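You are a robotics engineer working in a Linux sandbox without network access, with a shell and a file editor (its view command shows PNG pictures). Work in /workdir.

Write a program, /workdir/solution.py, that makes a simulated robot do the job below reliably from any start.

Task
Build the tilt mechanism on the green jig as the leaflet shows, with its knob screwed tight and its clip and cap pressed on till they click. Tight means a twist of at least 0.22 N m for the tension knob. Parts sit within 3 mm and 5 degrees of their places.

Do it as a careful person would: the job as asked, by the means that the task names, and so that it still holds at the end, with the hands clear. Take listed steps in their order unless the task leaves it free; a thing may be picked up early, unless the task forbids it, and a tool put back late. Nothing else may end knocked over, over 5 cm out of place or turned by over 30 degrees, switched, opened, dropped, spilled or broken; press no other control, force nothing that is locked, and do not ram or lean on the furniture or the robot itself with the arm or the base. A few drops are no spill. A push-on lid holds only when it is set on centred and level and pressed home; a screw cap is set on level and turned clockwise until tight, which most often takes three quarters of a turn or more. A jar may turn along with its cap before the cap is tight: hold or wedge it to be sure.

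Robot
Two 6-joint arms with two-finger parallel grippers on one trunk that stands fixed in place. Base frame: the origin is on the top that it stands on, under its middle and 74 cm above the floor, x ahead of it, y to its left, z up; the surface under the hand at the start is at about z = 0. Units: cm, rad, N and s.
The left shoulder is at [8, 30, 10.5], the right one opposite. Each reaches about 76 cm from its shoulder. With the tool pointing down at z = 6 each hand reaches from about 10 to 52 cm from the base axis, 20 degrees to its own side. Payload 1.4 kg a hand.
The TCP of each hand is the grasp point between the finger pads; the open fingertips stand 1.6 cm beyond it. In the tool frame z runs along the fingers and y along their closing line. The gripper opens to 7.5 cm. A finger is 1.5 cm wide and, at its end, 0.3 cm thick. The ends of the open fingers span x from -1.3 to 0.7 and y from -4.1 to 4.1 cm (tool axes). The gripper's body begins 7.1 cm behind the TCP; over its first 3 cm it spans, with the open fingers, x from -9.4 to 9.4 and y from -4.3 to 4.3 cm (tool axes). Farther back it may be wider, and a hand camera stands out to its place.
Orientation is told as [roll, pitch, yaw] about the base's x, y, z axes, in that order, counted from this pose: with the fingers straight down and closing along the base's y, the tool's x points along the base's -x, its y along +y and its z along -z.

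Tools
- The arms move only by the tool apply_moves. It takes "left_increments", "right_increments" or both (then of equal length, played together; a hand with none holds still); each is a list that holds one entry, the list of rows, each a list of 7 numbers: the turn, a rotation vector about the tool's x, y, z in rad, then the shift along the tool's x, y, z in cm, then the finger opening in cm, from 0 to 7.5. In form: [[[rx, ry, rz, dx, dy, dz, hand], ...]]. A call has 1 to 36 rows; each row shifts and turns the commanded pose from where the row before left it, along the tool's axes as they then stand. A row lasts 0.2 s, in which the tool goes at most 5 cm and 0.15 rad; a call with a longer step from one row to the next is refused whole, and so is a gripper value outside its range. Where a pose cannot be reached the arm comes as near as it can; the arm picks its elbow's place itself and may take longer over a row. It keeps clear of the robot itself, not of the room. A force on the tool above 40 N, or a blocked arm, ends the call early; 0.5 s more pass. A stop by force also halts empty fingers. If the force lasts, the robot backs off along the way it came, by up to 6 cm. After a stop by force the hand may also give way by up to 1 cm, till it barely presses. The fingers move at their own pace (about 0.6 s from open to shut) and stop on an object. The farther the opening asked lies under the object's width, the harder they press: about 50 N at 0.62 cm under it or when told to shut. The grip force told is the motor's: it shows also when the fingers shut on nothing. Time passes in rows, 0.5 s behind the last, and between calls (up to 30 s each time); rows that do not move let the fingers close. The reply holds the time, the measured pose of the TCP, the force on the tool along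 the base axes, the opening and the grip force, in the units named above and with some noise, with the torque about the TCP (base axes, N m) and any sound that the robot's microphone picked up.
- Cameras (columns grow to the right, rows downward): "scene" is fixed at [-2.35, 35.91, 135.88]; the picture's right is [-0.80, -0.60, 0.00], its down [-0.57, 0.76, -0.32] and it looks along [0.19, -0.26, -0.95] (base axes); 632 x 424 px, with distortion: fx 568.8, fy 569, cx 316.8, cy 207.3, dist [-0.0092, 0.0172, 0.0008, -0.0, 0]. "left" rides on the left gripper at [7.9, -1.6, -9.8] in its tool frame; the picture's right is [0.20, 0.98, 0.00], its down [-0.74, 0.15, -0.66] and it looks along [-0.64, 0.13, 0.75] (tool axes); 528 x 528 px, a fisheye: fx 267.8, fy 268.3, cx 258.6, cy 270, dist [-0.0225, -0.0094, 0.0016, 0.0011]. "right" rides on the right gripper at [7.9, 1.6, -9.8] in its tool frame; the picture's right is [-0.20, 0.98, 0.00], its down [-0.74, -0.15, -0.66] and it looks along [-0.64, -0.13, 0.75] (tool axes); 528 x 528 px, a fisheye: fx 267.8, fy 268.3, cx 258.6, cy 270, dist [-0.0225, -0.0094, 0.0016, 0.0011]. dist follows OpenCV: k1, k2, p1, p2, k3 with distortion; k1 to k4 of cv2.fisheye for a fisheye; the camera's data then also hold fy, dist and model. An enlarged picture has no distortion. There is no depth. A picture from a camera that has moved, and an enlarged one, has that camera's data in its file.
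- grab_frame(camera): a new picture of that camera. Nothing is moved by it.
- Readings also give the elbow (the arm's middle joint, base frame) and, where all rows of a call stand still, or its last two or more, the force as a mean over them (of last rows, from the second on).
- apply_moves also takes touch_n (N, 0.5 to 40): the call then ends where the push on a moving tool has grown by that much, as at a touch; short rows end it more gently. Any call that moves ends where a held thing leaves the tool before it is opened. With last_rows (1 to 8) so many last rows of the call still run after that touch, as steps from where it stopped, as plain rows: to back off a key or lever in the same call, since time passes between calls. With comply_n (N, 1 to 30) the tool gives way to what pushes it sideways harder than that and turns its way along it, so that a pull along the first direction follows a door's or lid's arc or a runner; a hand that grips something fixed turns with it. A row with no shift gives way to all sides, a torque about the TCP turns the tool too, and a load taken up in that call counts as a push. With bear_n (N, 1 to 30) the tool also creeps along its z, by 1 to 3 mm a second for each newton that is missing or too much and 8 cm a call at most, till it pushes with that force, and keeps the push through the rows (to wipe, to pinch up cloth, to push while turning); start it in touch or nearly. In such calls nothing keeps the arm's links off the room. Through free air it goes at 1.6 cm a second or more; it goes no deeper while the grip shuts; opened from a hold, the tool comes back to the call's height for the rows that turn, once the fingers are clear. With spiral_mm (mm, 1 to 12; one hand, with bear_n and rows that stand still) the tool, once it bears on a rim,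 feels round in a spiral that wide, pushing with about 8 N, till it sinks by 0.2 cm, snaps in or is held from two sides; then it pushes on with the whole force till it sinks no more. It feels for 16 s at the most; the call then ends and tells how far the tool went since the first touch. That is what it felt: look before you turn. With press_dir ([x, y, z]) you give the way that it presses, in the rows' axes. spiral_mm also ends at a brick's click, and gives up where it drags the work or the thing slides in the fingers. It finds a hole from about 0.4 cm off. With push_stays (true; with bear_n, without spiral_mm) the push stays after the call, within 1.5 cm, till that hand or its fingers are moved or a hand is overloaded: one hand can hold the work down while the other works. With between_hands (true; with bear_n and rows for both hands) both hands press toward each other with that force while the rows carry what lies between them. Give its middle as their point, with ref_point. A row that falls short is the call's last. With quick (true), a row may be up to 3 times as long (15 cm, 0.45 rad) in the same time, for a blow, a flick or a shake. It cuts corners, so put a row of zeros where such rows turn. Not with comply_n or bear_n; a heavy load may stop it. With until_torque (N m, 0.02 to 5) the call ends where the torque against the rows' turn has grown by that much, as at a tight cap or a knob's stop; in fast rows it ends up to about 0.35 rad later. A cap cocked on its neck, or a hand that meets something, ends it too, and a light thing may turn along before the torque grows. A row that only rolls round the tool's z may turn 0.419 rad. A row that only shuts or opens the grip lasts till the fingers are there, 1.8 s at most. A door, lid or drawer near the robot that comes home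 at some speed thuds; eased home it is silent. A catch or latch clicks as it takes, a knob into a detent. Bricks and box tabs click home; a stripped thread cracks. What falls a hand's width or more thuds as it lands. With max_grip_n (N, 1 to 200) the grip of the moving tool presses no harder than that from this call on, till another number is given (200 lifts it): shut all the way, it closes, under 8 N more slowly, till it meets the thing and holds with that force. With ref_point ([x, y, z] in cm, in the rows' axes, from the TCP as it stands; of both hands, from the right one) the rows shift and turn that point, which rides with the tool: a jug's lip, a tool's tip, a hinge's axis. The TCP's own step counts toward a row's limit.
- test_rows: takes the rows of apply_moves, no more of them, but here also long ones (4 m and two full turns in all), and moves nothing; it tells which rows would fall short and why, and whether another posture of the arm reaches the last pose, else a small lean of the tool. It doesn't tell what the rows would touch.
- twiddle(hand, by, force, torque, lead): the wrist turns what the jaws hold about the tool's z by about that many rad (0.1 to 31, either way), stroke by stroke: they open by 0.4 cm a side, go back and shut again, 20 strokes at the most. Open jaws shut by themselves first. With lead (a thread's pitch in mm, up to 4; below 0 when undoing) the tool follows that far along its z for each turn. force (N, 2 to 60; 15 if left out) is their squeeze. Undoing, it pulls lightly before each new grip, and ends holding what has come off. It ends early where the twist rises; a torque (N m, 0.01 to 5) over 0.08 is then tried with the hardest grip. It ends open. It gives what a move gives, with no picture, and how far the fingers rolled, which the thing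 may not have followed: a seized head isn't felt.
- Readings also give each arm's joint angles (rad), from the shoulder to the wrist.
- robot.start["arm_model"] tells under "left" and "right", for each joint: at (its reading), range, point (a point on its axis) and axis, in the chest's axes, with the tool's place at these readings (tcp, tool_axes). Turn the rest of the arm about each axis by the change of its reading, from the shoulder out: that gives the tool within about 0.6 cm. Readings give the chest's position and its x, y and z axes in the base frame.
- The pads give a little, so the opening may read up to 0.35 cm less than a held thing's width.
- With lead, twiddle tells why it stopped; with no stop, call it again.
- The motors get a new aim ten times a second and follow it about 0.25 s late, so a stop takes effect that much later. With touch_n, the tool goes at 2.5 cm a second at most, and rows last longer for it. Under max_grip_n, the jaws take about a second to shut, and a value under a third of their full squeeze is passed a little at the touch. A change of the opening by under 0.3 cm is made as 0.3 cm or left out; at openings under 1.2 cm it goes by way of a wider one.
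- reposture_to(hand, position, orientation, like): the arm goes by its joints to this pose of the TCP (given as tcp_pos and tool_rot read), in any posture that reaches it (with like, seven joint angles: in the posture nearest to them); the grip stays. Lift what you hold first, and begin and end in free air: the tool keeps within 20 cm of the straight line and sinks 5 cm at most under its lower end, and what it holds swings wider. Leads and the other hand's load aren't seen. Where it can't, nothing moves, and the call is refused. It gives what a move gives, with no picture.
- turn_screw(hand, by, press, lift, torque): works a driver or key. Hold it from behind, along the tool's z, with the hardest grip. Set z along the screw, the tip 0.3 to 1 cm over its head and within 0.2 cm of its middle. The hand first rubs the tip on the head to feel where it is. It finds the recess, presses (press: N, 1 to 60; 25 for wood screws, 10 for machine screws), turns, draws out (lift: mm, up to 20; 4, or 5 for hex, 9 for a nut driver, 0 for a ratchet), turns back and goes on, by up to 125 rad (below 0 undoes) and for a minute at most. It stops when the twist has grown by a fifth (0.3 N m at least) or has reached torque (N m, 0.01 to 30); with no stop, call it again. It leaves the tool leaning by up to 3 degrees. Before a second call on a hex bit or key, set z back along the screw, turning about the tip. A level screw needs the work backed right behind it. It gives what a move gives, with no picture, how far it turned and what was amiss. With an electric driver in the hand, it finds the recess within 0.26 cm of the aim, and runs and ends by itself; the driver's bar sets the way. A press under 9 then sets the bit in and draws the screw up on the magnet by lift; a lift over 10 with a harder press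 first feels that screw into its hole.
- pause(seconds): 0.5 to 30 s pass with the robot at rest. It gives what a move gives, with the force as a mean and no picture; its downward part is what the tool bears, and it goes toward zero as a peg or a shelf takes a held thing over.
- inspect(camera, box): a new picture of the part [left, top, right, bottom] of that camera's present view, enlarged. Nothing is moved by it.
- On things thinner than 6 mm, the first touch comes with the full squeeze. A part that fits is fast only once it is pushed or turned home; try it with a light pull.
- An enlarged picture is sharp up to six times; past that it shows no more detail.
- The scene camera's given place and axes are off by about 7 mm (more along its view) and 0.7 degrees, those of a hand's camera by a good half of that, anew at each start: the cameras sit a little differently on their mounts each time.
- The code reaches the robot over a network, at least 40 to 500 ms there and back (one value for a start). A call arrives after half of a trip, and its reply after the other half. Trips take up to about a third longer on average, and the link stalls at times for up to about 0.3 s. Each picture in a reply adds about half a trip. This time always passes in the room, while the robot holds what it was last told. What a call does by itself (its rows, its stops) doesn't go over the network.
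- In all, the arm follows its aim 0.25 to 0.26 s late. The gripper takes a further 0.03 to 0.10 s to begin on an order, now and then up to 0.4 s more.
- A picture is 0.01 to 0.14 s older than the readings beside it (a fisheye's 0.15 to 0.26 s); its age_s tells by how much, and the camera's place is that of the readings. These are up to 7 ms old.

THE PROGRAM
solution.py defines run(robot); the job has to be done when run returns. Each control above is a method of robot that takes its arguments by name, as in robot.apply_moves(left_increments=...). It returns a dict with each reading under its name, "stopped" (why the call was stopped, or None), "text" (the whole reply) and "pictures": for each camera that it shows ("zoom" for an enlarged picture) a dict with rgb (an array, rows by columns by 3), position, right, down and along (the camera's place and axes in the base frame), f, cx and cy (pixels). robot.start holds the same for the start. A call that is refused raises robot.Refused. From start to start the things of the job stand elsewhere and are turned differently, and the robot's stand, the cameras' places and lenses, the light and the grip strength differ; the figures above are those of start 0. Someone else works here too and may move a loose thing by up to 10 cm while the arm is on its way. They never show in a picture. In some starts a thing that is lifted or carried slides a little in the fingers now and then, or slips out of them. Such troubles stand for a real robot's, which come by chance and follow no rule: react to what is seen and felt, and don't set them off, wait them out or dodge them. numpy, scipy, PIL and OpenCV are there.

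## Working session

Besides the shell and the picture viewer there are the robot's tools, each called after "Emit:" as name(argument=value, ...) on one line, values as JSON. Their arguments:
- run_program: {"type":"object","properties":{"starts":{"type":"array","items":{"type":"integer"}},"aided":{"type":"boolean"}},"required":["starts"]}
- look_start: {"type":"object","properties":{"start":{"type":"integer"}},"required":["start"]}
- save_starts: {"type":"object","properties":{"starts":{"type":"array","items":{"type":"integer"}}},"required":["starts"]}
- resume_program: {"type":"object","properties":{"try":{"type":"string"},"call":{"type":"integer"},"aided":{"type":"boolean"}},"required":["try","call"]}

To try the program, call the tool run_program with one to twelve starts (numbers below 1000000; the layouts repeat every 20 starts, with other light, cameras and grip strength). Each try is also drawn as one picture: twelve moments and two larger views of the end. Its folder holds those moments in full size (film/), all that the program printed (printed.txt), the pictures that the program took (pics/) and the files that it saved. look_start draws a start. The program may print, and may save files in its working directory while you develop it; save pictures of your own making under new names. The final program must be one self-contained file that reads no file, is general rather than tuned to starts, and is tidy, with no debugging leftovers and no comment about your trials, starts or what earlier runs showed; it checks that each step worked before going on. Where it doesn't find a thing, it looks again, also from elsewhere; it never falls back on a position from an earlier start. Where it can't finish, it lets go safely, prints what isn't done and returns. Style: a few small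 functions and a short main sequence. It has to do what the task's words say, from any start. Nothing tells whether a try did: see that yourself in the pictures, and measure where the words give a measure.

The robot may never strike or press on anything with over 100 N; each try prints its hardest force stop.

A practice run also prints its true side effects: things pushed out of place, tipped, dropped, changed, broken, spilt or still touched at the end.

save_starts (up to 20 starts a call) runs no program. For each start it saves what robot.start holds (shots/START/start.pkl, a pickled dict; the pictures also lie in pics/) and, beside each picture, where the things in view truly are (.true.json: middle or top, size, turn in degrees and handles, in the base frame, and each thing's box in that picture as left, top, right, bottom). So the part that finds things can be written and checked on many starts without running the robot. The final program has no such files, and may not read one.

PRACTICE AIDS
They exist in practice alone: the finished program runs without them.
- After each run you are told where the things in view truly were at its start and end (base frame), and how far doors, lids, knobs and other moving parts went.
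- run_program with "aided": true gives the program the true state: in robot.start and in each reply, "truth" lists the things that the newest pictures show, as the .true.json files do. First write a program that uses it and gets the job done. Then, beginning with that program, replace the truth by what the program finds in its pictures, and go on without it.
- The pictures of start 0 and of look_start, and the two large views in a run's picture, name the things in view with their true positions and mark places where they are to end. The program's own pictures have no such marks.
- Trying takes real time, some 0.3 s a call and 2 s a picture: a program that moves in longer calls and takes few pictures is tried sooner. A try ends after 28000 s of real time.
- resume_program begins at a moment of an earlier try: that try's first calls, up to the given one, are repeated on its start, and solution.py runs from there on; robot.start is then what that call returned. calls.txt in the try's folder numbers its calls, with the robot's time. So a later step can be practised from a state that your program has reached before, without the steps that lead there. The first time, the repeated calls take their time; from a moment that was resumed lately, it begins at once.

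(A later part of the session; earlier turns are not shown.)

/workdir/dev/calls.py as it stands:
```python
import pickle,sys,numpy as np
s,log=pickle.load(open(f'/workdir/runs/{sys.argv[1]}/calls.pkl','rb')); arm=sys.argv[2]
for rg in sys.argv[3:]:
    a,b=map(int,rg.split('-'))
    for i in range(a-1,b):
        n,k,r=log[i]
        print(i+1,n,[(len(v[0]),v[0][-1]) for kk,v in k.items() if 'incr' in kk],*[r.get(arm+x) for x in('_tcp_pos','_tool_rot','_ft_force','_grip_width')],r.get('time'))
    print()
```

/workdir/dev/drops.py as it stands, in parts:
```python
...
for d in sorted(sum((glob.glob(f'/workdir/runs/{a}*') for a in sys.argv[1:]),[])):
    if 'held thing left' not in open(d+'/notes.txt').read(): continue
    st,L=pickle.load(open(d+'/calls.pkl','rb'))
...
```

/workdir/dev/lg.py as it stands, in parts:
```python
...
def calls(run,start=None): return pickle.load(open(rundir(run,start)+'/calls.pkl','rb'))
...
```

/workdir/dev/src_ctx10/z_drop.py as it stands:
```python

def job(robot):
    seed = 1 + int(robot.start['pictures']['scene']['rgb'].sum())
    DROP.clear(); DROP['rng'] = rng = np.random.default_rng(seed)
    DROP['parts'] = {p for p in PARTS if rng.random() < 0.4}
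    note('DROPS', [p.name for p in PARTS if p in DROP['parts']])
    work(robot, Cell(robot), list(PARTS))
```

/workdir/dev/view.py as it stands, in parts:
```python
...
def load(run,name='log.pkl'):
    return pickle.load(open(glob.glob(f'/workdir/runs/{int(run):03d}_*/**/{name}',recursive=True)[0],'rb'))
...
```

```bash
cd /workdir/runs; grep -H 'CONFIRM pivot\|FED pivot' 03[0-4]_start*/notes.txt | sed 's/\/notes.txt//' | cut -c1-170; cat /workdir/src/y_dev.py | head -130; cat /workdir/src/z_drop.py /workdir/src/z_late.py /workdir/src/z_res.py /workdir/src/final.py
```

```text
030_start160: 408 FED pivot pin 0.17 False [-0.06 3.01 0.36 -0.17 0.06 0.07] TRUE [0.00 -0.40 4.00] yaw -90.0 tilt 91
030_start160: 413 CONFIRM pivot pin 0.74 [-0.00 0.03 0.32 -0.25 0.19 -0.01] TRUE [0.00 -0.40 3.90] yaw -90.0 tilt 90
030_start161: 371 FED pivot pin 0.12 False [0.84 2.39 -0.31 -0.12 -0.02 -0.02] TRUE [0.10 -0.50 4.00] yaw -90.0 tilt 90
030_start161: 376 CONFIRM pivot pin 0.78 [-0.02 1.26 0.25 -0.01 -0.09 0.02] TRUE [0.10 -0.50 3.90] yaw -90.0 tilt 90
030_start162: 417 FED pivot pin 0.27 False [-0.24 3.34 0.12 -0.27 -0.03 -0.04] TRUE [-0.10 -0.60 4.00] yaw -90.0 tilt 90
030_start162: 422 CONFIRM pivot pin 0.78 [-0.00 0.19 0.23 -0.36 0.18 0.06] TRUE [-0.10 -0.60 3.90] yaw -90.0 tilt 90
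030_start172: 390 FED pivot pin 0.29 False [0.49 3.23 0.31 -0.29 -0.00 0.07] TRUE [-0.10 -0.50 4.00] yaw -90.0 tilt 91
030_start172: 395 CONFIRM pivot pin 0.76 [-0.00 0.39 0.68 -0.37 0.37 0.14] TRUE [-0.10 -0.50 3.90] yaw -90.0 tilt 90
030_start173: 473 FED pivot pin 0.29 False [-0.37 3.03 0.02 -0.29 0.08 0.05] TRUE [-0.20 -0.40 4.00] yaw -90.0 tilt 91
030_start173: 478 CONFIRM pivot pin 0.79 [-0.00 0.33 0.04 -0.34 0.23 0.07] TRUE [-0.20 -0.50 3.90] yaw -90.0 tilt 90
030_start174: 338 FED pivot pin -0.01 False [0.69 1.00 -1.16 0.01 0.29 -0.05] TRUE [0.10 -0.50 4.00] yaw -91.0 tilt 91
030_start174: 343 CONFIRM pivot pin 0.73 [0.00 0.09 -0.61 -0.02 0.26 -0.10] TRUE [0.00 -0.50 3.90] yaw -90.0 tilt 90
030_start175: 414 FED pivot pin 0.17 False [-0.09 3.19 -0.07 -0.17 -0.02 0.04] TRUE [0.00 -0.50 4.00] yaw -90.0 tilt 91
030_start175: 419 CONFIRM pivot pin 0.74 [-0.00 0.13 0.15 -0.30 0.10 0.06] TRUE [0.00 -0.50 3.90] yaw -90.0 tilt 90
030_start177: 348 FED pivot pin 0.11 False [-0.15 2.94 -0.56 -0.11 -0.04 0.08] TRUE [0.10 -0.50 4.00] yaw -91.0 tilt 91
030_start177: 353 CONFIRM pivot pin 0.76 [0.00 0.45 -0.76 -0.09 -0.17 0.04] TRUE [0.00 -0.50 3.90] yaw -90.0 tilt 90
031_start163: 452 FED pivot pin 0.01 False [0.62 3.03 -1.12 -0.01 -0.01 -0.07] TRUE [0.10 -0.50 4.00] yaw -90.0 tilt 90
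031_start163: 457 CONFIRM pivot pin 0.74 [-0.00 0.62 -0.48 -0.09 -0.15 0.01] TRUE [0.10 -0.50 3.90] yaw -90.0 tilt 90
031_start164: 362 FED pivot pin 0.10 False [0.04 3.01 0.56 -0.10 0.06 0.06] TRUE [0.00 -0.40 4.00] yaw -90.0 tilt 91
031_start164: 367 CONFIRM pivot pin 0.76 [-0.00 0.14 0.31 -0.23 0.19 0.05] TRUE [0.00 -0.50 3.90] yaw -90.0 tilt 90
031_start165: 542 FED pivot pin 0.21 False [0.07 2.06 0.11 -0.21 -0.04 -0.09] TRUE [-0.10 -0.60 3.90] yaw -90.0 tilt 90
031_start165: 547 CONFIRM pivot pin 0.71 [0.00 0.78 -0.49 -0.21 -0.23 0.04] TRUE [-0.10 -0.60 3.90] yaw -90.0 tilt 90
031_start166: 432 FED pivot pin 0.29 False [0.33 2.82 -0.28 -0.29 0.06 0.04] TRUE [-0.10 -0.40 4.00] yaw -90.0 tilt 91
031_start166: 437 CONFIRM pivot pin 0.75 [-0.00 0.20 0.13 -0.30 0.29 0.04] TRUE [-0.10 -0.50 3.90] yaw -90.0 tilt 90
031_start167: 358 FED pivot pin 0.12 False [0.02 2.40 0.14 -0.12 0.00 0.07] TRUE [0.00 -0.50 4.00] yaw -90.0 tilt 91
031_start167: 363 CONFIRM pivot pin 0.72 [-0.00 0.25 0.27 -0.12 0.09 0.00] TRUE [0.00 -0.50 3.90] yaw -90.0 tilt 90
031_start168: 372 FED pivot pin 0.33 False [0.80 1.57 -0.21 -0.33 -0.01 -0.04] TRUE [-0.10 -0.50 3.90] yaw -90.0 tilt 90
031_start168: 377 CONFIRM pivot pin 0.76 [0.00 0.52 -0.34 -0.29 -0.10 0.02] TRUE [-0.10 -0.50 3.90] yaw -90.0 tilt 90
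031_start169: 365 FED pivot pin 0.19 False [-0.81 2.56 -0.25 -0.19 -0.01 -0.01] TRUE [0.00 -0.50 4.00] yaw -90.0 tilt 91
031_start169: 370 CONFIRM pivot pin 0.72 [-0.00 0.51 -0.46 -0.16 -0.18 -0.01] TRUE [0.00 -0.50 3.90] yaw -90.0 tilt 90
031_start170: 698 FED pivot pin 0.11 False [-0.57 2.73 -0.10 -0.11 0.00 0.05] TRUE [0.00 -0.50 4.00] yaw -90.0 tilt 91
031_start170: 703 CONFIRM pivot pin 0.77 [-0.00 0.28 -0.18 -0.20 0.02 0.01] TRUE [-0.10 -0.50 3.90] yaw -90.0 tilt 90
031_start171: 360 FED pivot pin 0.24 False [-0.24 2.94 0.69 -0.24 0.01 -0.00] TRUE [0.00 -0.50 4.00] yaw -90.0 tilt 90
031_start171: 365 CONFIRM pivot pin 0.72 [-0.00 0.17 0.06 -0.27 0.14 0.12] TRUE [0.00 -0.50 3.90] yaw -90.0 tilt 90
031_start176: 467 FED pivot pin 0.31 False [-0.01 2.74 -0.77 -0.31 0.00 0.04] TRUE [-0.10 -0.50 4.00] yaw -90.0 tilt 90
031_start176: 472 CONFIRM pivot pin 0.73 [-0.00 0.55 -0.38 -0.35 -0.11 0.00] TRUE [-0.10 -0.50 3.90] yaw -90.0 tilt 90
031_start178: 428 FED pivot pin 0.22 False [0.29 2.92 0.11 -0.22 -0.00 0.07] TRUE [-0.10 -0.50 4.00] yaw -90.0 tilt 91
031_start178: 433 CONFIRM pivot pin 0.78 [-0.00 0.32 0.04 -0.20 0.17 -0.03] TRUE [-0.10 -0.50 3.90] yaw -90.0 tilt 90
031_start179: 366 FED pivot pin 0.11 False [-0.19 2.90 0.24 -0.11 -0.04 0.09] TRUE [0.10 -0.50 4.00] yaw -90.0 tilt 91
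031_start179: 371 CONFIRM pivot pin 0.76 [-0.00 0.41 0.22 -0.09 0.02 0.00] TRUE [0.10 -0.50 3.90] yaw -90.0 tilt 90
032_start187: 340 FED pivot pin 0.14 False [-0.14 2.43 -0.06 -0.14 0.04 0.01] TRUE [0.00 -0.50 4.00] yaw -90.0 tilt 91
032_start187: 345 CONFIRM pivot pin 0.74 [-0.00 0.25 0.17 -0.17 0.17 0.03] TRUE [0.00 -0.50 3.90] yaw -90.0 tilt 90
032_start190: 368 FED pivot pin 0.16 False [-0.54 2.85 0.18 -0.16 0.05 0.06] TRUE [0.00 -0.40 4.00] yaw -90.0 tilt 91
032_start190: 373 CONFIRM pivot pin 0.75 [-0.00 0.24 0.41 -0.39 0.26 0.04] TRUE [-0.10 -0.40 3.90] yaw -90.0 tilt 90
032_start193: 431 FED pivot pin 0.27 False [-0.43 1.79 0.00 -0.27 0.03 -0.06] TRUE [-0.10 -0.50 3.90] yaw -90.0 tilt 90
032_start193: 436 CONFIRM pivot pin 0.70 [-0.00 0.25 0.45 -0.29 0.15 0.02] TRUE [-0.10 -0.50 3.90] yaw -90.0 tilt 90
034_start191: 360 FED pivot pin 0.20 False [-0.54 3.12 0.33 -0.20 -0.02 0.07] TRUE [0.00 -0.50 4.00] yaw -90.0 tilt 91
034_start191: 365 CONFIRM pivot pin 0.70 [-0.00 0.14 0.53 -0.27 0.14 0.07] TRUE [0.00 -0.50 3.90] yaw -90.0 tilt 90
034_start192: 559 FED pivot pin 0.38 False [0.25 2.67 0.35 -0.38 -0.02 0.03] TRUE [-0.20 -0.50 4.00] yaw -90.0 tilt 91
034_start192: 564 CONFIRM pivot pin 0.74 [-0.01 0.56 1.16 -0.50 0.22 0.05] TRUE [-0.30 -0.50 3.90] yaw -89.0 tilt 90
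034_start194: 426 FED pivot pin 0.24 False [0.33 2.87 -0.59 -0.24 0.03 0.04] TRUE [-0.20 -0.50 4.00] yaw -89.0 tilt 91
034_start194: 431 CONFIRM pivot pin 0.75 [0.01 0.53 -0.81 -0.56 -0.05 0.01] TRUE [-0.40 -0.50 3.90] yaw -90.0 tilt 90
034_start195: 426 FED pivot pin 0.06 False [-0.66 2.80 -0.04 -0.06 0.01 -0.10] TRUE [0.00 -0.50 3.90] yaw -90.0 tilt 90
034_start195: 431 CONFIRM pivot pin 0.77 [0.00 1.24 -0.19 -0.15 0.19 -0.05] TRUE [0.00 -0.50 3.90] yaw -90.0 tilt 90
034_start196: 360 FED pivot pin 0.01 False [0.10 2.44 -0.02 -0.01 0.01 -0.07] TRUE [0.10 -0.50 3.90] yaw -90.0 tilt 90
034_start196: 365 CONFIRM pivot pin 0.76 [-0.00 0.34 -0.39 -0.06 -0.12 0.00] TRUE [0.10 -0.50 3.90] yaw -90.0 tilt 90
034_start197: 467 FED pivot pin 0.14 False [0.02 3.05 -0.63 -0.14 -0.03 0.02] TRUE [-0.10 -0.50 4.00] yaw -90.0 tilt 91
034_start197: 472 CONFIRM pivot pin 0.73 [0.00 0.51 -0.22 -0.24 -0.18 0.02] TRUE [-0.10 -0.50 3.90] yaw -90.0 tilt 90
034_start198: 540 FED pivot pin 0.39 False [0.00 3.12 -0.57 -0.39 0.05 0.04] TRUE [-0.20 -0.50 4.00] yaw -91.0 tilt 91
034_start198: 545 CONFIRM pivot pin 0.71 [0.00 0.55 -0.67 -0.44 -0.10 0.06] TRUE [-0.30 -0.50 3.90] yaw -91.0 tilt 90
034_start199: 552 FED pivot pin 0.34 False [0.68 3.43 0.47 -0.34 -0.01 0.06] TRUE [-0.20 -0.50 4.00] yaw -90.0 tilt 91
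034_start199: 557 CONFIRM pivot pin 0.78 [-0.00 0.37 0.60 -0.43 0.09 0.02] TRUE [-0.20 -0.50 3.90] yaw -89.0 tilt 90
034_start200: 409 FED pivot pin 0.21 False [-0.10 2.06 0.44 -0.21 0.00 0.02] TRUE [-0.10 -0.50 4.00] yaw -90.0 tilt 91
034_start200: 414 CONFIRM pivot pin 0.73 [-0.00 0.10 0.31 -0.31 0.14 0.05] TRUE [-0.10 -0.50 3.90] yaw -90.0 tilt 90
034_start205: 438 FED pivot pin 0.36 False [0.32 3.01 -0.27 -0.36 -0.01 0.00] TRUE [-0.30 -0.50 4.00] yaw 95.0 tilt 91
034_start205: 443 CONFIRM pivot pin 0.75 [-0.00 0.72 -0.07 -0.39 -0.05 0.02] TRUE [-0.30 -0.50 3.90] yaw 91.0 tilt 90
import pickle as _pk, time as _tm, os as _os
np.set_printoptions(precision=2, suppress=True, linewidth=220)
_T0 = _tm.time(); _LOG = []; _N = [0]
def _fmt(a):
    if isinstance(a, np.ndarray):
        if a.shape == (6,): a = np.r_[np.degrees(a[:3]), a[3:]]
        return '[' + ' '.join(f'{v:.2f}' for v in a.ravel()) + ']'
    return f'{a:.2f}' if isinstance(a, float) else str(a)
def note(*args):
    with open('notes.txt', 'a') as f: f.write(f'{len(_LOG):4d} ' + ' '.join(_fmt(a) for a in args) + '\n')
def overlay(pic, *items):
    im = (255 * (pic.data['rgb'] / 255.) ** .7).astype(np.uint8)
    for j, (shape, T) in enumerate(items):
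        m, uv, n = pic.outline(shape, T)
        for p, q in zip(uv, n):
            t = np.array([-q[1], q[0]]) * 1.0
            cv2.line(im, tuple(((p - t) * 16).astype(int)), tuple(((p + t) * 16).astype(int)), [(255, 0, 255), (0, 255, 255), (255, 255, 0)][j % 3], 1, cv2.LINE_AA, 4)
    return im
def show(pic, *items):
    _os.makedirs('ov', exist_ok=True); _N[0] += 1
    cv2.imwrite(f'ov/{len(_LOG):04d}_{_N[0]:03d}.jpg', overlay(pic, *items)[:, :, ::-1], [1, 92])
def dump_scene(pic):
    _os.makedirs('ov', exist_ok=True); cv2.imwrite(f'ov/{len(_LOG):04d}_000.jpg', np.clip(np.exp(pic.tone) - 16, 0, 255).astype(np.uint8)[:, :, ::-1])
DROP = dict(parts=set())
def practice_drop(load):
    if load.part in DROP['parts'] and (load.seats or not DROP.get('late')):
        DROP['parts'].remove(load.part); DROP['now'] = 1 if DROP['rng'].random() < DROP.get('early', 0.6) else int(DROP['rng'].integers(2, DROP.get('last', 16)))
_CUR = {}
_search, _close_ups, _examine_fallen = search, close_ups, examine_fallen
def search(cell, camera, thing, near=None):
    _CUR['cell'] = cell; return _search(cell, camera, thing, near)
def close_ups(*a):
    _CUR['pics'] = _close_ups(*a); return _CUR['pics']
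def examine_fallen(camera, part, guess, *a):
    fit = _examine_fallen(camera, part, guess, *a); t = judge.truth.get(part.name)
    if t is not None and 'cell' in _CUR:
        cell = _CUR['cell']; enc = lambda d: dict(d, rgb=cv2.imencode('.png', d['rgb'])[1]); _os.makedirs('cases', exist_ok=True)
        whole = next(r['pictures'][k['camera']] for n, k, r in _LOG[::-1] if n == 'grab_frame')
        _pk.dump(dict(part=part.name, guess=guess, reach=1.2 + part.size / 8, places={k.name: v for k, v in cell.places.items()}, base=cell.base,
            leaflet=cell.fixtures.get(LEAFLET), rest=cell.fixtures.get(REST), pics=[enc(p.data) for p in _CUR['pics']], whole=whole, cam=_CUR['pics'][0].pose,
            hand=None if camera.name == 'scene' else (round(camera.width, 1), camera.side, camera.tool), before=enc(cell.before.data),
            true=np.array(t['centre']) - judge.jig, tilt=t['tilt'], yaw=t['yaw'], size=t.get('size'), share=fit.share, pose=fit.pose), open(f'cases/{len(_LOG):04d}.pkl', 'wb'))
    return fit
class Spy:
    """Logs every call; can first replay the log of an earlier try."""
    def __init__(s, robot, replay=None, upto=0):
        s.robot, s.start, s.old = robot, robot.start, []
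        if replay:
            s.start, old = _pk.load(open(replay, 'rb')); s.old = old[:upto]
        s.Refused = getattr(robot, 'Refused', Exception)
    def __getattr__(s, name):
        def call(**kw):
            if len(_LOG) < len(s.old):
                n, k, r = s.old[len(_LOG)]
                assert n == name, (len(_LOG), n, name)
                r = dict(r)
                if r.get('pictures'): r['pictures'] = {c: dict(p, rgb=cv2.imdecode(p['rgb'], 1)) for c, p in r['pictures'].items()}
            elif name == 'apply_moves' and DROP.get('now') and not DROP.update(now=DROP['now'] - 1) and not DROP['now']:
                key = next(iter(kw)); rows = [list(x) for x in kw[key][0]]; k = DROP['rng'].integers(int(len(rows) * DROP.get('late', 0)), len(rows)); rows += [[0.0] * 7] * 3
                for row in rows[k:]: row[6] = 7.5 if len(rows) > 7 else min(7.5, _LOG[-1][2].get(key[:-10] + 'grip_width', 5) + 1.2)
                s.robot.apply_moves(**{key: [rows[:k + 3]]})
                r = dict(s.robot.apply_moves(**{key: [[[0] * 7]]}), stopped='practice'); note('PRACTICE DROP at row', k, 'of', len(rows))
            else:
                r = getattr(s.robot, name)(**kw)
            keep = dict(r)
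            if r.get('pictures'): keep['pictures'] = {c: dict(p, rgb=cv2.imencode('.png', p['rgb'])[1]) for c, p in r['pictures'].items()}
            _LOG.append((name, kw, keep)); judge.feed(r)
            extra = [l for l in r['text'].split('\n') if not l.startswith(('time', 'left_', 'right_', 'chest', 'left joints allow', 'right joints allow', 'stops so far')) and l.strip()]
            if name not in ('grab_frame', 'inspect', 'test_rows') and extra: note('   >>', name, ' | '.join(extra)[:300])
            return r
        return call
    def save(s):
        _pk.dump((s.start, _LOG), open('calls.pkl', 'wb'))
        note('real time', _tm.time() - _T0, 'cpu', _tm.process_time())
def _named():
    g = dict(globals()); d = {k: v for k, v in g.items() if isinstance(v, (Part, Shape)) or (isinstance(v, type) and v.__module__ == Part.__module__)}
    for p in PARTS:
        d[p.name + '.shape'] = p.shape
        for i, h in enumerate(p.holds + p.falls.holds): d[f'{p.name}.{i}'] = h
    return d
def checkpoint(tag, *state):
    ids = {id(v): k for k, v in _named().items()}
    class P(_pk.Pickler):
        def persistent_id(s, o): return 'robot' if isinstance(o, Spy) else ids.get(id(o))
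    _os.makedirs('cp', exist_ok=True); note('CHECKPOINT', tag)
    with open(f'cp/{len(_LOG)}.pkl', 'wb') as f: P(f).dump(state)
def restore(robot, run, call):
    import glob
    d = dict(_named(), robot=robot)
    class U(_pk.Unpickler):
        def persistent_load(s, k): return d[k]
    _LOG.extend([('old', {}, {})] * call)
    robot.start = _pk.load(open(glob.glob(f'/workdir/runs/{run}*/calls.pkl')[0], 'rb'))[0]
    judge.jig = None; judge.feed(robot.start)
    return U(open(glob.glob(f'/workdir/runs/{run}*/cp/{call}.pkl')[0], 'rb')).load()
def true_places(start):
    t = {x['name']: x for x in start['truth']}
    jig = pose([*t['mounting plate']['centre'][:2], 0]); out = {}
    for part in PARTS:
        x = t.get(part.name)
        if x is None: continue
        turn, off = {'height lever': (90, 5.4), 'rocker housing': (0, 6.3), 'pivot pin': (90, -3.35), 'pin clip': (90, 0)}.get(part.name, (0, 0))
        out[part] = inv(jig) @ flat([*x['centre'][:2], part.lying], np.radians(x['yaw'] + turn)) @ pose([off, 0, 0])
    return jig, out

class _Judge:
    """True state beside an estimate, in aided runs."""
    base = np.eye(4); truth = {}; jig = None
    def feed(s, r):
        for t in r.get('truth') or []:
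            s.truth[t['name']] = t
            if t['name'] == 'mounting plate' and s.jig is None: s.jig = np.array([*t['centre'][:2], 0])
    def __call__(s, thing, place=None, jig=None):
        t = s.truth.get(thing.name)
        if t is None or s.jig is None: return ''
        c = np.array(t['centre']) - s.jig
        if jig is not None:
            lo, hi = thing.shape.skin.min(0), thing.shape.skin.max(0)
            return f"est-true {_fmt(carry(inv(jig) @ place, (lo + hi) / 2) - c)} tilt {t['tilt']}"
        if place is None: return f"TRUE {_fmt(c)} yaw {t['yaw']} tilt {t['tilt']}"
        T = true_places(dict(truth=[t, dict(name='mounting plate', centre=s.jig)]))[1][thing]
        d = norm(carry(T, thing.middle) - carry(place, thing.middle))
        return f"{'RIGHT' if d < 2 else 'WRONG'} {d:.2f} {np.degrees(wrap(heading(place) - heading(T), 2 * np.pi / thing.symmetry)) if thing.symmetry < 9 else 0:.1f}"
judge = _Judge()
def run(robot):
    spy = Spy(robot); judge.truth = {}; judge.jig = None; judge.feed(robot.start)
    try: job(spy)
    finally: spy.save()


def job(robot):
    seed = 1 + int(robot.start['pictures']['scene']['rgb'].sum())
    DROP.clear(); DROP.update(rng=np.random.default_rng(seed), late=0.3, early=0.6, last=14)
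    DROP['parts'] = [p for p in PARTS if DROP['rng'].random() < (0.25 if p in (LEVER, HOUSING) else 0.4)]
    note('DROPS', [p.name for p in DROP['parts']])
    work(robot, Cell(robot), list(PARTS))

def job(robot):
    seed = 1 + int(robot.start['pictures']['scene']['rgb'].sum())
    DROP.clear(); DROP.update(rng=np.random.default_rng(seed), late=0.55, early=0.7, last=6, parts=[LEVER, HOUSING, HOUSING])
    work(robot, Cell(robot), PARTS[:3])

def job(robot):
    cell, = restore(robot, '020_start110', 212)
    out = []
    for arm in cell.arms:
        arm.fingers(7.5)
        bearing = np.arctan2(*-carry(arm.base, arm.chain.points[0])[1::-1])
        for yaw, lean, up in ((0, 0.5, -0.6), (0, 0.1, -0.25), (-0.8 * arm.side, 0.3, -0.3), (0.8 * arm.side, 0.3, -0.3), (-0.9 * arm.side, 0.55, -0.25)):
            axes = hand_pose(Z, bearing + yaw, lean)[:3, :3]
            ray = axes @ (up, 0, 1.0); ray /= norm(ray)
            for dist in (19, 22, 25, 28):
                tool = pose(np.array([-1, 4, 2.]) - ray * dist - axes @ arm.given_mount[:3, 3], axes)
                if arm.solve(tool)[1] > 0.08 and tool[2, 3] > 7 and clearance([tool], hand_shapes(arm, 7.5), cell.obstacles())[0] > 2: break
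            else:
                continue
            cell.travel(arm, tool); arm.rest()
            pics = [arm.look(), arm.look(np.array([0, 4, 2.]), 5), arm.look(np.array([-10, 4, 2.]), 6)]
            fit = locate(JIG.shape, pics, np.eye(4), [0.03] * 3 + [1.0] * 3, 1.0, blockers=cell.shapes(JIG))
            note("view", arm.name, yaw, lean, dist, fit.share, gap(np.eye(4), fit.pose), judge(LEVER))
            out.append([(p.data, inv(fit.pose) @ p.pose, inv(fit.pose) @ arm.tool, arm.side) for p in pics])
    _pk.dump(out, open('photos.pkl', 'wb'))
"""Writes the final single file from the sources, without the development lines."""
import glob,re,sys
out=[]
for f in sorted(glob.glob('/workdir/src/[a-x]_*.py')):
    text=open(f).read().strip('\n')
    lines=[l for l in text.split('\n') if not re.match(r'\s*(note|show|checkpoint|practice_drop|dump_scene)\(|\s*judge\.base|\s*load\.pictures = ',l)]
    out.append('\n'.join(lines))
s='\n\n\n'.join(out)+'\n'
def sub(a,b):
    global s
    assert s.count(a)==1,a
    s=s.replace(a,b)
sub('def work(robot, cell, todo):\n','def run(robot):\n    cell, todo = Cell(robot), list(PARTS)\n')
sub('if JIG not in cell.places: prepare(cell)','prepare(cell)')
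open(sys.argv[1],'w').write(s)
```

```bash
cd /workdir/runs; grep -n 'cap' 034_start197/notes.txt | cut -c1-200 | tail -20; sed -n '/CHECKPOINT knob cap held/,$p' 034_start197/notes.txt | cut -c1-200 | tail -50; cat 034_start197/printed.txt | tail; ls 034_start197
```

```text
1:   0 DROPS ['rubber stop', 'height lever', 'thrust disc', 'knob cap']
10:  12 guess knob cap 0.70 [7.59 19.41 0.00]
11:  13 examine knob cap scene 0.94 119.34 [7.36 19.19 -0.02] -0.87 RIGHT 0.04 0.0
489: 846 CHECKPOINT knob cap
490: 851 plan knob cap 1.49 left 3.20 2.00 -0.02 0.45 [0.00 -6.20 12.80] [0.00 0.00 0.00] goal tilt 0.00 True
491: 855 examine knob cap left 0.80 109.47 [7.16 19.41 -0.27] -0.87 RIGHT 0.42 0.0
493: 859 sight knob cap 0.89 115.19 [0.19 0.03 0.00 -0.01 0.08 -0.08] -0.35
494: 865 sight knob cap 0.93 119.34 [0.05 -0.01 -0.00 -0.02 -0.13 -0.01] -0.36
497: 870 CHECKPOINT knob cap held
498: 871 PECK knob cap [0.00 0.00 0.00]
518: 893 FED knob cap 0.09 False [0.02 0.18 -0.10 0.02 -0.09 0.09] TRUE [0.00 -6.20 13.80] yaw 147.0 tilt 0
521: 906 THUMB knob cap True [-0.23 -0.23 0.03 0.05 -0.00 1.46] TRUE [0.00 -6.20 13.80] yaw 147.0 tilt 0
 870 CHECKPOINT knob cap held
 871 PECK knob cap [0.00 0.00 0.00]
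 875    jig 0.99 241.64 [-0.22 0.23 -0.07 0.01 0.10 -0.29]
 875    refit 0.93 188.85 [-0.15 0.12 0.20 -0.02 0.02 -0.02] slid 0.93 189.80 [-0.33 0.04 0.49 -0.02 0.03 -0.02] 
 875 align miss [-0.45 -0.07 -1.11 0.26 0.14 -0.43] est-true [0.04 -0.02 0.07] tilt 1
 880    jig 1.00 241.53 [-0.27 0.23 -0.10 0.01 0.12 -0.27]
 880    refit 0.91 184.77 [-0.12 0.11 0.15 -0.02 0.02 -0.02] slid 0.91 184.86 [-0.32 0.06 0.46 -0.02 0.03 -0.02] 
 880 align miss [-0.22 -0.12 -0.58 0.03 -0.02 0.12] est-true [0.07 -0.07 0.02] tilt 0
 880    push 1.38 lag 0.00 off [0.22 0.12 0.58 -0.02 0.04 1.38] [4.30 -3.60 2.10] 3.00
 881    push 1.22 lag 0.03 off [0.14 0.05 0.58 -0.02 0.04 1.22] [4.60 -3.40 2.40] 3.00
 882    push 1.03 lag 0.05 off [-0.13 0.18 -0.12 -0.02 0.06 1.03] [3.70 -4.40 1.70] 3.00
 883    push 0.88 lag 0.10 off [-0.13 0.11 -0.10 0.02 0.03 0.88] [6.10 -3.70 3.20] 3.00
 884    push 0.56 lag 0.24 off [-0.29 -0.04 -0.21 0.09 -0.07 0.56] [4.40 -3.90 6.30] 3.00
 885    push 0.22 lag 0.20 off [-0.20 0.18 -0.26 -0.04 -0.09 0.22] [1.70 -2.20 2.20] 3.00
 885    press 0.00 0.72 lag -0.01 off [0.00 0.00 0.00 0.00 0.00 0.00] [1.70 -2.20 2.20] 3.00
 886    press 0.23 0.72 lag 0.06 off [-0.25 -0.30 -0.09 0.02 0.01 -0.23] [4.00 -4.10 6.50] 3.00
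 887    press 0.29 0.72 lag 0.30 off [-0.39 -0.57 -0.03 0.00 0.01 -0.29] [2.10 -2.70 9.80] 3.00
 888    press 0.38 0.72 lag 0.51 off [-0.59 -0.69 0.06 0.05 0.04 -0.38] [0.10 -1.20 11.50] 3.00
 888 PRACTICE DROP at row 0 of 4
 893    jig 1.00 229.94 [-0.06 0.47 0.07 -0.05 0.20 -0.52]
 893    refit 0.82 142.86 [-0.04 1.13 -0.08 0.04 0.02 -0.04] slid 0.94 166.46 [0.00 1.94 -0.22 0.13 0.02 -0.16] TAKEN
 893 FED knob cap 0.09 False [0.02 0.18 -0.10 0.02 -0.09 0.09] TRUE [0.00 -6.20 13.80] yaw 147.0 tilt 0
 900    >> apply_moves heard: snap
 906    press 0.00 2.50 lag -0.76 off [0.00 0.00 0.00 0.00 0.00 0.00] [-4.10 3.40 -4.00] 0.00
 906 THUMB knob cap True [-0.23 -0.23 0.03 0.05 -0.00 1.46] TRUE [0.00 -6.20 13.80] yaw 147.0 tilt 0
 910 real time 1172.41 cpu 102.56
Trying again: the rubber stop has slipped out of the fingers.
Trying again: the rubber stop isn't between the fingers.
Trying again: the hand doesn't get down to the rubber stop.
Trying again: the hand doesn't get down to the rubber stop.
Trying again: the thrust disc isn't between the fingers.
calls.pkl
calls.txt
cases
cp
film
film.png
notes.txt
ov
pics
printed.txt
solution.py
```

```bash
cd /workdir/runs; python3 ../dev/calls.py 034_start197 left 884-910 2>&1 | cut -c1-220; grep -h 'FED knob cap\|THUMB knob cap' 03[0-4]_start*/notes.txt | cut -c1-150
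```

```text
884 apply_moves [(2, [-0.0, 0.0, 0.0, 0.11, 0.0, 0.2, 0.0])] [41.22, 1.95, 16.21] [-0.016, -0.489, -0.815] [4.4, -3.9, 6.3] 3.0 1242.2
885 apply_moves [(2, [-0.0, 0.0, 0.0, 0.07, 0.0, 0.14, 0.0])] [41.11, 1.92, 15.86] [-0.018, -0.485, -0.815] [1.7, -2.2, 2.2] 3.0 1243.3
886 apply_moves [(1, [-0.0, -0.0, 0.0, 0.14, 0.0, 0.26, 0.0])] [41.13, 1.93, 15.64] [-0.017, -0.492, -0.817] [4.0, -4.1, 6.5] 3.0 1244.3
887 apply_moves [(1, [-0.0, -0.0, -0.0, 0.14, 0.0, 0.26, 0.0])] [41.12, 1.93, 15.58] [-0.015, -0.497, -0.817] [2.1, -2.7, 9.8] 3.0 1245.2
888 apply_moves [(1, [-0.0, -0.0, -0.0, 0.14, 0.0, 0.26, 0.0])] [41.17, 1.95, 15.5] [-0.016, -0.501, -0.815] [0.1, -1.2, 11.5] 3.0 1246.1
889 apply_moves [(1, [-0.0, -0.0, 0.0, 0.14, 0.0, 0.26, 0.0])] [41.27, 1.85, 15.43] [-0.009, -0.509, -0.818] [-1.2, 0.5, 12.2] 3.0 1248.5
890 apply_moves [(1, [-0.0, -0.0, 0.0, 0.0, -0.0, 0.0, 0.0])] [41.27, 1.85, 15.42] [-0.009, -0.509, -0.818] [-0.6, 1.4, 12.3] 3.0 1249.4
891 pause [] [41.27, 1.84, 15.42] [-0.009, -0.509, -0.818] [-1.4, 0.4, 12.2] 3.0 1250.6
892 grab_frame [] None None None None None
893 inspect [] None None None None None
894 apply_moves [(1, [-0.0, -0.0, 0.0, -0.0, -0.01, 0.01, 0.0])] [41.27, 1.84, 15.42] [-0.009, -0.509, -0.818] [-0.6, 0.7, 13.0] 3.0 1252.6
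895 apply_moves [(1, [0.0, 0.0, 0.0, 0.0, 0.0, -0.0, 4.1000000000000005])] [41.27, 1.79, 15.68] [-0.009, -0.516, -0.82] [-1.2, -1.8, 0.9] 4.1 1254.5
896 apply_moves [(5, [0.0, -0.0, 0.001, -0.05, -0.03, -1.32, 4.1000000000000005])] [39.24, 3.93, 20.48] [-0.009, -0.496, -0.815] [-2.3, 0.2, -2.6] 4.1 1256.2
897 apply_moves [(1, [0.0, 0.0, 0.0, 0.0, -0.0, 0.0, 0.0])] [39.25, 3.92, 20.53] [-0.009, -0.497, -0.818] [0.0, -0.5, -1.8] 0.0 1257.4
898 apply_moves [(3, [-0.0, 0.014, -0.002, -0.42, 0.06, 1.22, 0.0])] [41.32, 2.05, 17.9] [-0.011, -0.461, -0.815] [-6.0, 3.5, -5.0] 0.0 1258.8
899 apply_moves [(1, [-0.0, -0.0, -0.0, 0.53, 0.01, 1.07, 0.0])] [41.22, 2.1, 16.72] [-0.01, -0.454, -0.815] [4.1, -4.2, 6.9] 0.0 1259.7
900 apply_moves [(1, [-0.001, -0.01, -0.001, -0.18, -0.05, -0.36, 0.0])] [41.21, 2.04, 16.92] [-0.009, -0.459, -0.817] [-1.4, 1.5, -3.1] 0.0 1260.6
901 apply_moves [(1, [-0.001, -0.007, -0.002, -0.12, -0.02, -0.27, 0.0])] [41.16, 2.01, 17.28] [-0.008, -0.468, -0.813] [6.4, -3.7, 3.6] 0.0 1261.5
902 apply_moves [(1, [0.001, -0.002, -0.0, -0.03, 0.01, -0.09, 0.0])] [41.15, 2.01, 17.27] [-0.008, -0.468, -0.813] [4.1, -2.9, 2.5] 0.0 1262.4
903 apply_moves [(1, [0.001, -0.002, -0.0, -0.04, 0.01, -0.09, 0.0])] [41.13, 2.11, 17.33] [-0.012, -0.472, -0.812] [-0.6, 0.4, -2.1] 0.0 1263.3
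904 apply_moves [(1, [-0.001, -0.0, 0.0, -0.07, -0.01, -0.04, 0.0])] [41.13, 2.11, 17.34] [-0.012, -0.473, -0.812] [0.2, -1.3, -0.4] 0.0 1264.2
905 apply_moves [(1, [-0.001, 0.0, 0.0, -0.06, -0.01, -0.03, 0.0])] [41.22, 2.0, 17.62] [-0.01, -0.48, -0.811] [-2.8, 1.9, -2.3] 0.0 1265.1
906 apply_moves [(1, [0.0, 0.004, 0.001, 0.08, -0.01, 0.06, 0.0])] [41.21, 2.04, 17.61] [-0.01, -0.478, -0.812] [-4.1, 3.4, -4.0] 0.0 1266.1
907 apply_moves [(1, [0.001, 0.011, 0.001, -0.59, 0.1, -1.07, 0.0])] [41.28, 2.04, 18.86] [-0.008, -0.471, -0.811] [-6.5, 5.2, -5.4] 0.0 1267.1
908 apply_moves [(4, [-0.001, 0.002, 0.0, 0.05, -0.01, -1.43, 0.0])] [39.45, 3.86, 23.87] [-0.007, -0.456, -0.812] [-5.7, 3.0, -5.5] 0.0 1268.6
909 apply_moves [(1, [-0.0, -0.0, -0.0, 0.0, -0.0, 0.0, 1.0])] [39.45, 3.87, 23.91] [-0.007, -0.457, -0.81] [-0.1, 0.4, 0.0] 1.0 1270.3
910 apply_moves [(32, [0.0, 0.0, -0.0, 0.0, 0.0, 0.0, 1.0])] [9.05, 51.89, 17.04] [0.002, -0.213, 1.396] [0.8, 1.3, 1.9] 1.0 1277.5

 862 FED knob cap 0.05 True [0.32 -0.30 0.75 -0.03 0.03 0.05] TRUE [0.00 -6.20 13.70] yaw 151.0 tilt 0
 808 FED knob cap 0.06 True [-0.63 -0.69 -0.02 0.00 0.04 0.06] TRUE [0.10 -6.30 13.70] yaw 37.0 tilt 1
 864 FED knob cap 0.21 False [-1.61 -1.97 0.01 0.03 -0.01 0.21] TRUE [0.00 -6.30 13.80] yaw -54.0 tilt 2
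 878 THUMB knob cap True [-0.39 -0.46 0.20 -0.07 0.16 0.37] TRUE [0.00 -6.30 13.70] yaw -54.0 tilt 0
 913 FED knob cap 0.13 False [-1.31 -1.46 0.04 0.12 -0.02 0.13] TRUE [0.00 -6.30 13.80] yaw 115.0 tilt 2
 927 THUMB knob cap True [-0.24 -0.23 0.14 -0.05 -0.07 0.26] TRUE [-0.10 -6.30 13.70] yaw 115.0 tilt 0
 938 FED knob cap 0.22 False [-1.56 -1.16 -0.02 0.01 0.02 0.22] TRUE [0.10 -6.30 13.80] yaw -161.0 tilt 2
 952 THUMB knob cap True [-0.58 -0.53 0.46 -0.10 0.07 0.28] TRUE [0.10 -6.20 13.70] yaw -160.0 tilt 0
 769 FED knob cap 0.05 True [-0.89 -0.30 0.23 0.02 0.02 0.05] TRUE [0.00 -6.20 13.70] yaw 10.0 tilt 1
 869 FED knob cap 0.01 True [0.49 -0.70 -0.23 0.01 0.01 0.01] TRUE [0.00 -6.20 13.70] yaw 33.0 tilt 1
 774 FED knob cap -0.04 True [-0.57 -0.30 -0.19 -0.00 -0.06 -0.04] TRUE [0.00 -6.20 13.70] yaw 146.0 tilt 1
 897 FED knob cap -0.05 True [-0.28 -0.22 -0.21 -0.04 -0.05 -0.04] TRUE [0.00 -6.20 13.70] yaw 18.0 tilt 0
 829 FED knob cap 0.24 False [-0.99 -1.15 -0.32 0.07 -0.00 0.24] TRUE [0.10 -6.30 13.80] yaw -84.0 tilt 2
 845 THUMB knob cap True [-0.98 -0.56 0.15 -0.17 0.01 0.24] TRUE [0.10 -6.30 13.70] yaw -83.0 tilt 0
 980 FED knob cap 0.17 False [-0.96 -2.72 0.39 0.06 -0.01 0.17] TRUE [0.00 -6.20 13.90] yaw -33.0 tilt 3
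 996 THUMB knob cap True [-0.12 -0.54 -0.19 -0.05 0.01 0.35] TRUE [0.00 -6.20 13.70] yaw -32.0 tilt 0
 871 FED knob cap 0.02 True [0.20 -0.08 -0.43 0.02 0.02 0.02] TRUE [-0.10 -6.20 13.70] yaw -153.0 tilt 0
 788 FED knob cap 0.03 True [0.22 -0.01 0.20 0.07 -0.00 0.03] TRUE [0.00 -6.20 13.70] yaw 13.0 tilt 0
 803 FED knob cap 0.27 False [-1.04 -1.76 0.08 0.04 -0.08 0.27] TRUE [0.00 -6.30 13.90] yaw 80.0 tilt 2
 821 THUMB knob cap True [-0.45 -0.81 -0.06 0.07 -0.01 0.19] TRUE [0.00 -6.20 13.70] yaw 81.0 tilt 0
 911 FED knob cap 0.01 True [-0.14 -0.02 -0.18 -0.02 -0.00 0.01] TRUE [0.00 -6.20 13.70] yaw -44.0 tilt 0
1221 FED knob cap 0.21 False [-0.54 -0.86 0.19 -0.04 0.11 0.21] TRUE [-0.10 -6.20 13.80] yaw -93.0 tilt 1
1239 THUMB knob cap True [-0.35 -0.28 0.27 -0.00 0.12 0.11] TRUE [0.00 -6.20 13.70] yaw -93.0 tilt 0
 784 FED knob cap 0.03 True [-0.54 -0.26 -0.11 -0.06 0.03 0.03] TRUE [0.00 -6.20 13.70] yaw 172.0 tilt 0
 980 FED knob cap 0.09 True [-0.55 -0.20 0.20 0.06 0.02 0.09] TRUE [0.00 -6.30 13.70] yaw -27.0 tilt 0
 868 FED knob cap 0.10 False [-2.48 -1.76 -0.50 0.04 -0.08 0.10] TRUE [0.00 -6.20 13.80] yaw -4.0 tilt 3
 880 THUMB knob cap True [-0.45 -0.33 -0.28 -0.11 0.08 0.32] TRUE [0.00 -6.20 13.70] yaw -4.0 tilt 0
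 809 FED knob cap 0.30 False [-1.38 -1.34 0.06 0.04 -0.00 0.30] TRUE [0.10 -6.30 13.90] yaw 176.0 tilt 2
 822 THUMB knob cap True [-0.58 -0.60 -0.22 -0.14 0.10 0.45] TRUE [0.10 -6.30 13.70] yaw 177.0 tilt 0
 782 FED knob cap -0.01 True [0.30 -0.46 -0.23 0.04 -0.01 -0.01] TRUE [0.00 -6.20 13.70] yaw -77.0 tilt 0
 831 FED knob cap 0.26 False [-0.55 -0.52 0.23 0.00 0.03 0.26] TRUE [0.00 -6.30 13.90] yaw -85.0 tilt 1
 850 THUMB knob cap True [-0.61 -0.61 -0.17 -0.14 0.02 0.23] TRUE [0.00 -6.30 13.70] yaw -85.0 tilt 0
 894 FED knob cap -0.03 True [-0.62 -0.40 -0.44 -0.02 -0.07 -0.03] TRUE [0.00 -6.20 13.70] yaw -147.0 tilt 1
 855 FED knob cap 0.12 False [-0.40 -0.34 -0.08 0.11 -0.01 0.12] TRUE [0.10 -6.30 13.80] yaw -126.0 tilt 0
 868 THUMB knob cap True [-0.24 -0.51 -0.16 -0.13 0.07 0.40] TRUE [0.10 -6.30 13.70] yaw -123.0 tilt 0
1357 FED knob cap 0.11 False [-1.68 -1.52 0.23 0.03 -0.08 0.11] TRUE [0.10 -6.20 13.80] yaw 9.0 tilt 2
1371 THUMB knob cap True [-0.34 -0.72 0.18 -0.00 -0.02 0.18] TRUE [0.00 -6.20 13.70] yaw 9.0 tilt 0
1018 FED knob cap 0.12 True [-0.54 -0.30 -0.01 0.02 0.01 0.12] TRUE [0.10 -6.30 13.70] yaw -29.0 tilt 0
 893 FED knob cap 0.09 False [0.02 0.18 -0.10 0.02 -0.09 0.09] TRUE [0.00 -6.20 13.80] yaw 147.0 tilt 0
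 906 THUMB knob cap True [-0.23 -0.23 0.03 0.05 -0.00 1.46] TRUE [0.00 -6.20 13.80] yaw 147.0 tilt 0
1051 FED knob cap 0.09 True [0.38 -0.34 0.42 0.00 0.05 0.09] TRUE [0.10 -6.30 13.70] yaw 47.0 tilt 1
 976 FED knob cap 0.31 False [1.17 -1.74 -0.10 0.02 -0.00 0.31] TRUE [0.10 -6.20 13.90] yaw -52.0 tilt 2
 990 THUMB knob cap True [0.28 -0.51 -0.23 0.11 -0.01 0.21] TRUE [0.10 -6.20 13.70] yaw -52.0 tilt 0
```

```bash
cd /workdir/runs; python3 - <<'E'
import pickle
s,L=pickle.load(open('034_start197/calls.pkl','rb'))
for i in range(884,len(L)):
    n,k,r=L[i]
    t=[x for x in (r.get('truth') or []) if x['name']=='knob cap']
    print(i+1,n,[l for l in r['text'].split('\n') if l.startswith('heard')], r.get('left_tcp_pos'), r.get('left_grip_width'), r.get('left_ft_force'), t and (t[0]['centre'],t[0]['tilt']))
E
```

```text
885 apply_moves [] [41.11, 1.92, 15.86] 3.0 [1.7, -2.2, 2.2] ([41.4, 1.8, 14.0], 0)
886 apply_moves [] [41.13, 1.93, 15.64] 3.0 [4.0, -4.1, 6.5] ([41.4, 1.8, 13.8], 1)
887 apply_moves [] [41.12, 1.93, 15.58] 3.0 [2.1, -2.7, 9.8] ([41.4, 1.8, 13.8], 1)
888 apply_moves [] [41.17, 1.95, 15.5] 3.0 [0.1, -1.2, 11.5] ([41.4, 1.8, 13.8], 1)
889 apply_moves [] [41.27, 1.85, 15.43] 3.0 [-1.2, 0.5, 12.2] ([41.4, 1.8, 13.8], 0)
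890 apply_moves [] [41.27, 1.85, 15.42] 3.0 [-0.6, 1.4, 12.3] ([41.4, 1.8, 13.8], 0)
891 pause [] [41.27, 1.84, 15.42] 3.0 [-1.4, 0.4, 12.2] ([41.4, 1.8, 13.8], 0)
892 grab_frame [] None None None ([41.4, 1.8, 13.8], 0)
893 inspect [] None None None ([41.4, 1.8, 13.8], 0)
894 apply_moves [] [41.27, 1.84, 15.42] 3.0 [-0.6, 0.7, 13.0] ([41.4, 1.8, 13.8], 0)
895 apply_moves [] [41.27, 1.79, 15.68] 4.1 [-1.2, -1.8, 0.9] ([41.4, 1.8, 13.8], 0)
896 apply_moves [] [39.24, 3.93, 20.48] 4.1 [-2.3, 0.2, -2.6] ([41.4, 1.8, 13.8], 0)
897 apply_moves [] [39.25, 3.92, 20.53] 0.0 [0.0, -0.5, -1.8] ([41.4, 1.8, 13.8], 0)
898 apply_moves [] [41.32, 2.05, 17.9] 0.0 [-6.0, 3.5, -5.0] ([41.4, 1.8, 13.8], 0)
899 apply_moves [] [41.22, 2.1, 16.72] 0.0 [4.1, -4.2, 6.9] ([41.4, 1.8, 13.8], 0)
900 apply_moves ['heard: snap'] [41.21, 2.04, 16.92] 0.0 [-1.4, 1.5, -3.1] ([41.4, 1.8, 13.8], 0)
901 apply_moves [] [41.16, 2.01, 17.28] 0.0 [6.4, -3.7, 3.6] ([41.4, 1.8, 13.8], 0)
902 apply_moves [] [41.15, 2.01, 17.27] 0.0 [4.1, -2.9, 2.5] ([41.4, 1.8, 13.8], 0)
903 apply_moves [] [41.13, 2.11, 17.33] 0.0 [-0.6, 0.4, -2.1] ([41.4, 1.8, 13.8], 0)
904 apply_moves [] [41.13, 2.11, 17.34] 0.0 [0.2, -1.3, -0.4] ([41.4, 1.8, 13.8], 0)
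905 apply_moves [] [41.22, 2.0, 17.62] 0.0 [-2.8, 1.9, -2.3] ([41.4, 1.8, 13.8], 0)
906 apply_moves [] [41.21, 2.04, 17.61] 0.0 [-4.1, 3.4, -4.0] ([41.4, 1.8, 13.8], 0)
907 apply_moves [] [41.28, 2.04, 18.86] 0.0 [-6.5, 5.2, -5.4] ([41.4, 1.8, 13.8], 0)
908 apply_moves [] [39.45, 3.86, 23.87] 0.0 [-5.7, 3.0, -5.5] ([41.4, 1.8, 13.8], 0)
909 apply_moves [] [39.45, 3.87, 23.91] 1.0 [-0.1, 0.4, 0.0] ([41.4, 1.8, 13.8], 0)
910 apply_moves [] [9.05, 51.89, 17.04] 1.0 [0.8, 1.3, 1.9] ([41.4, 1.8, 13.8], 0)
```

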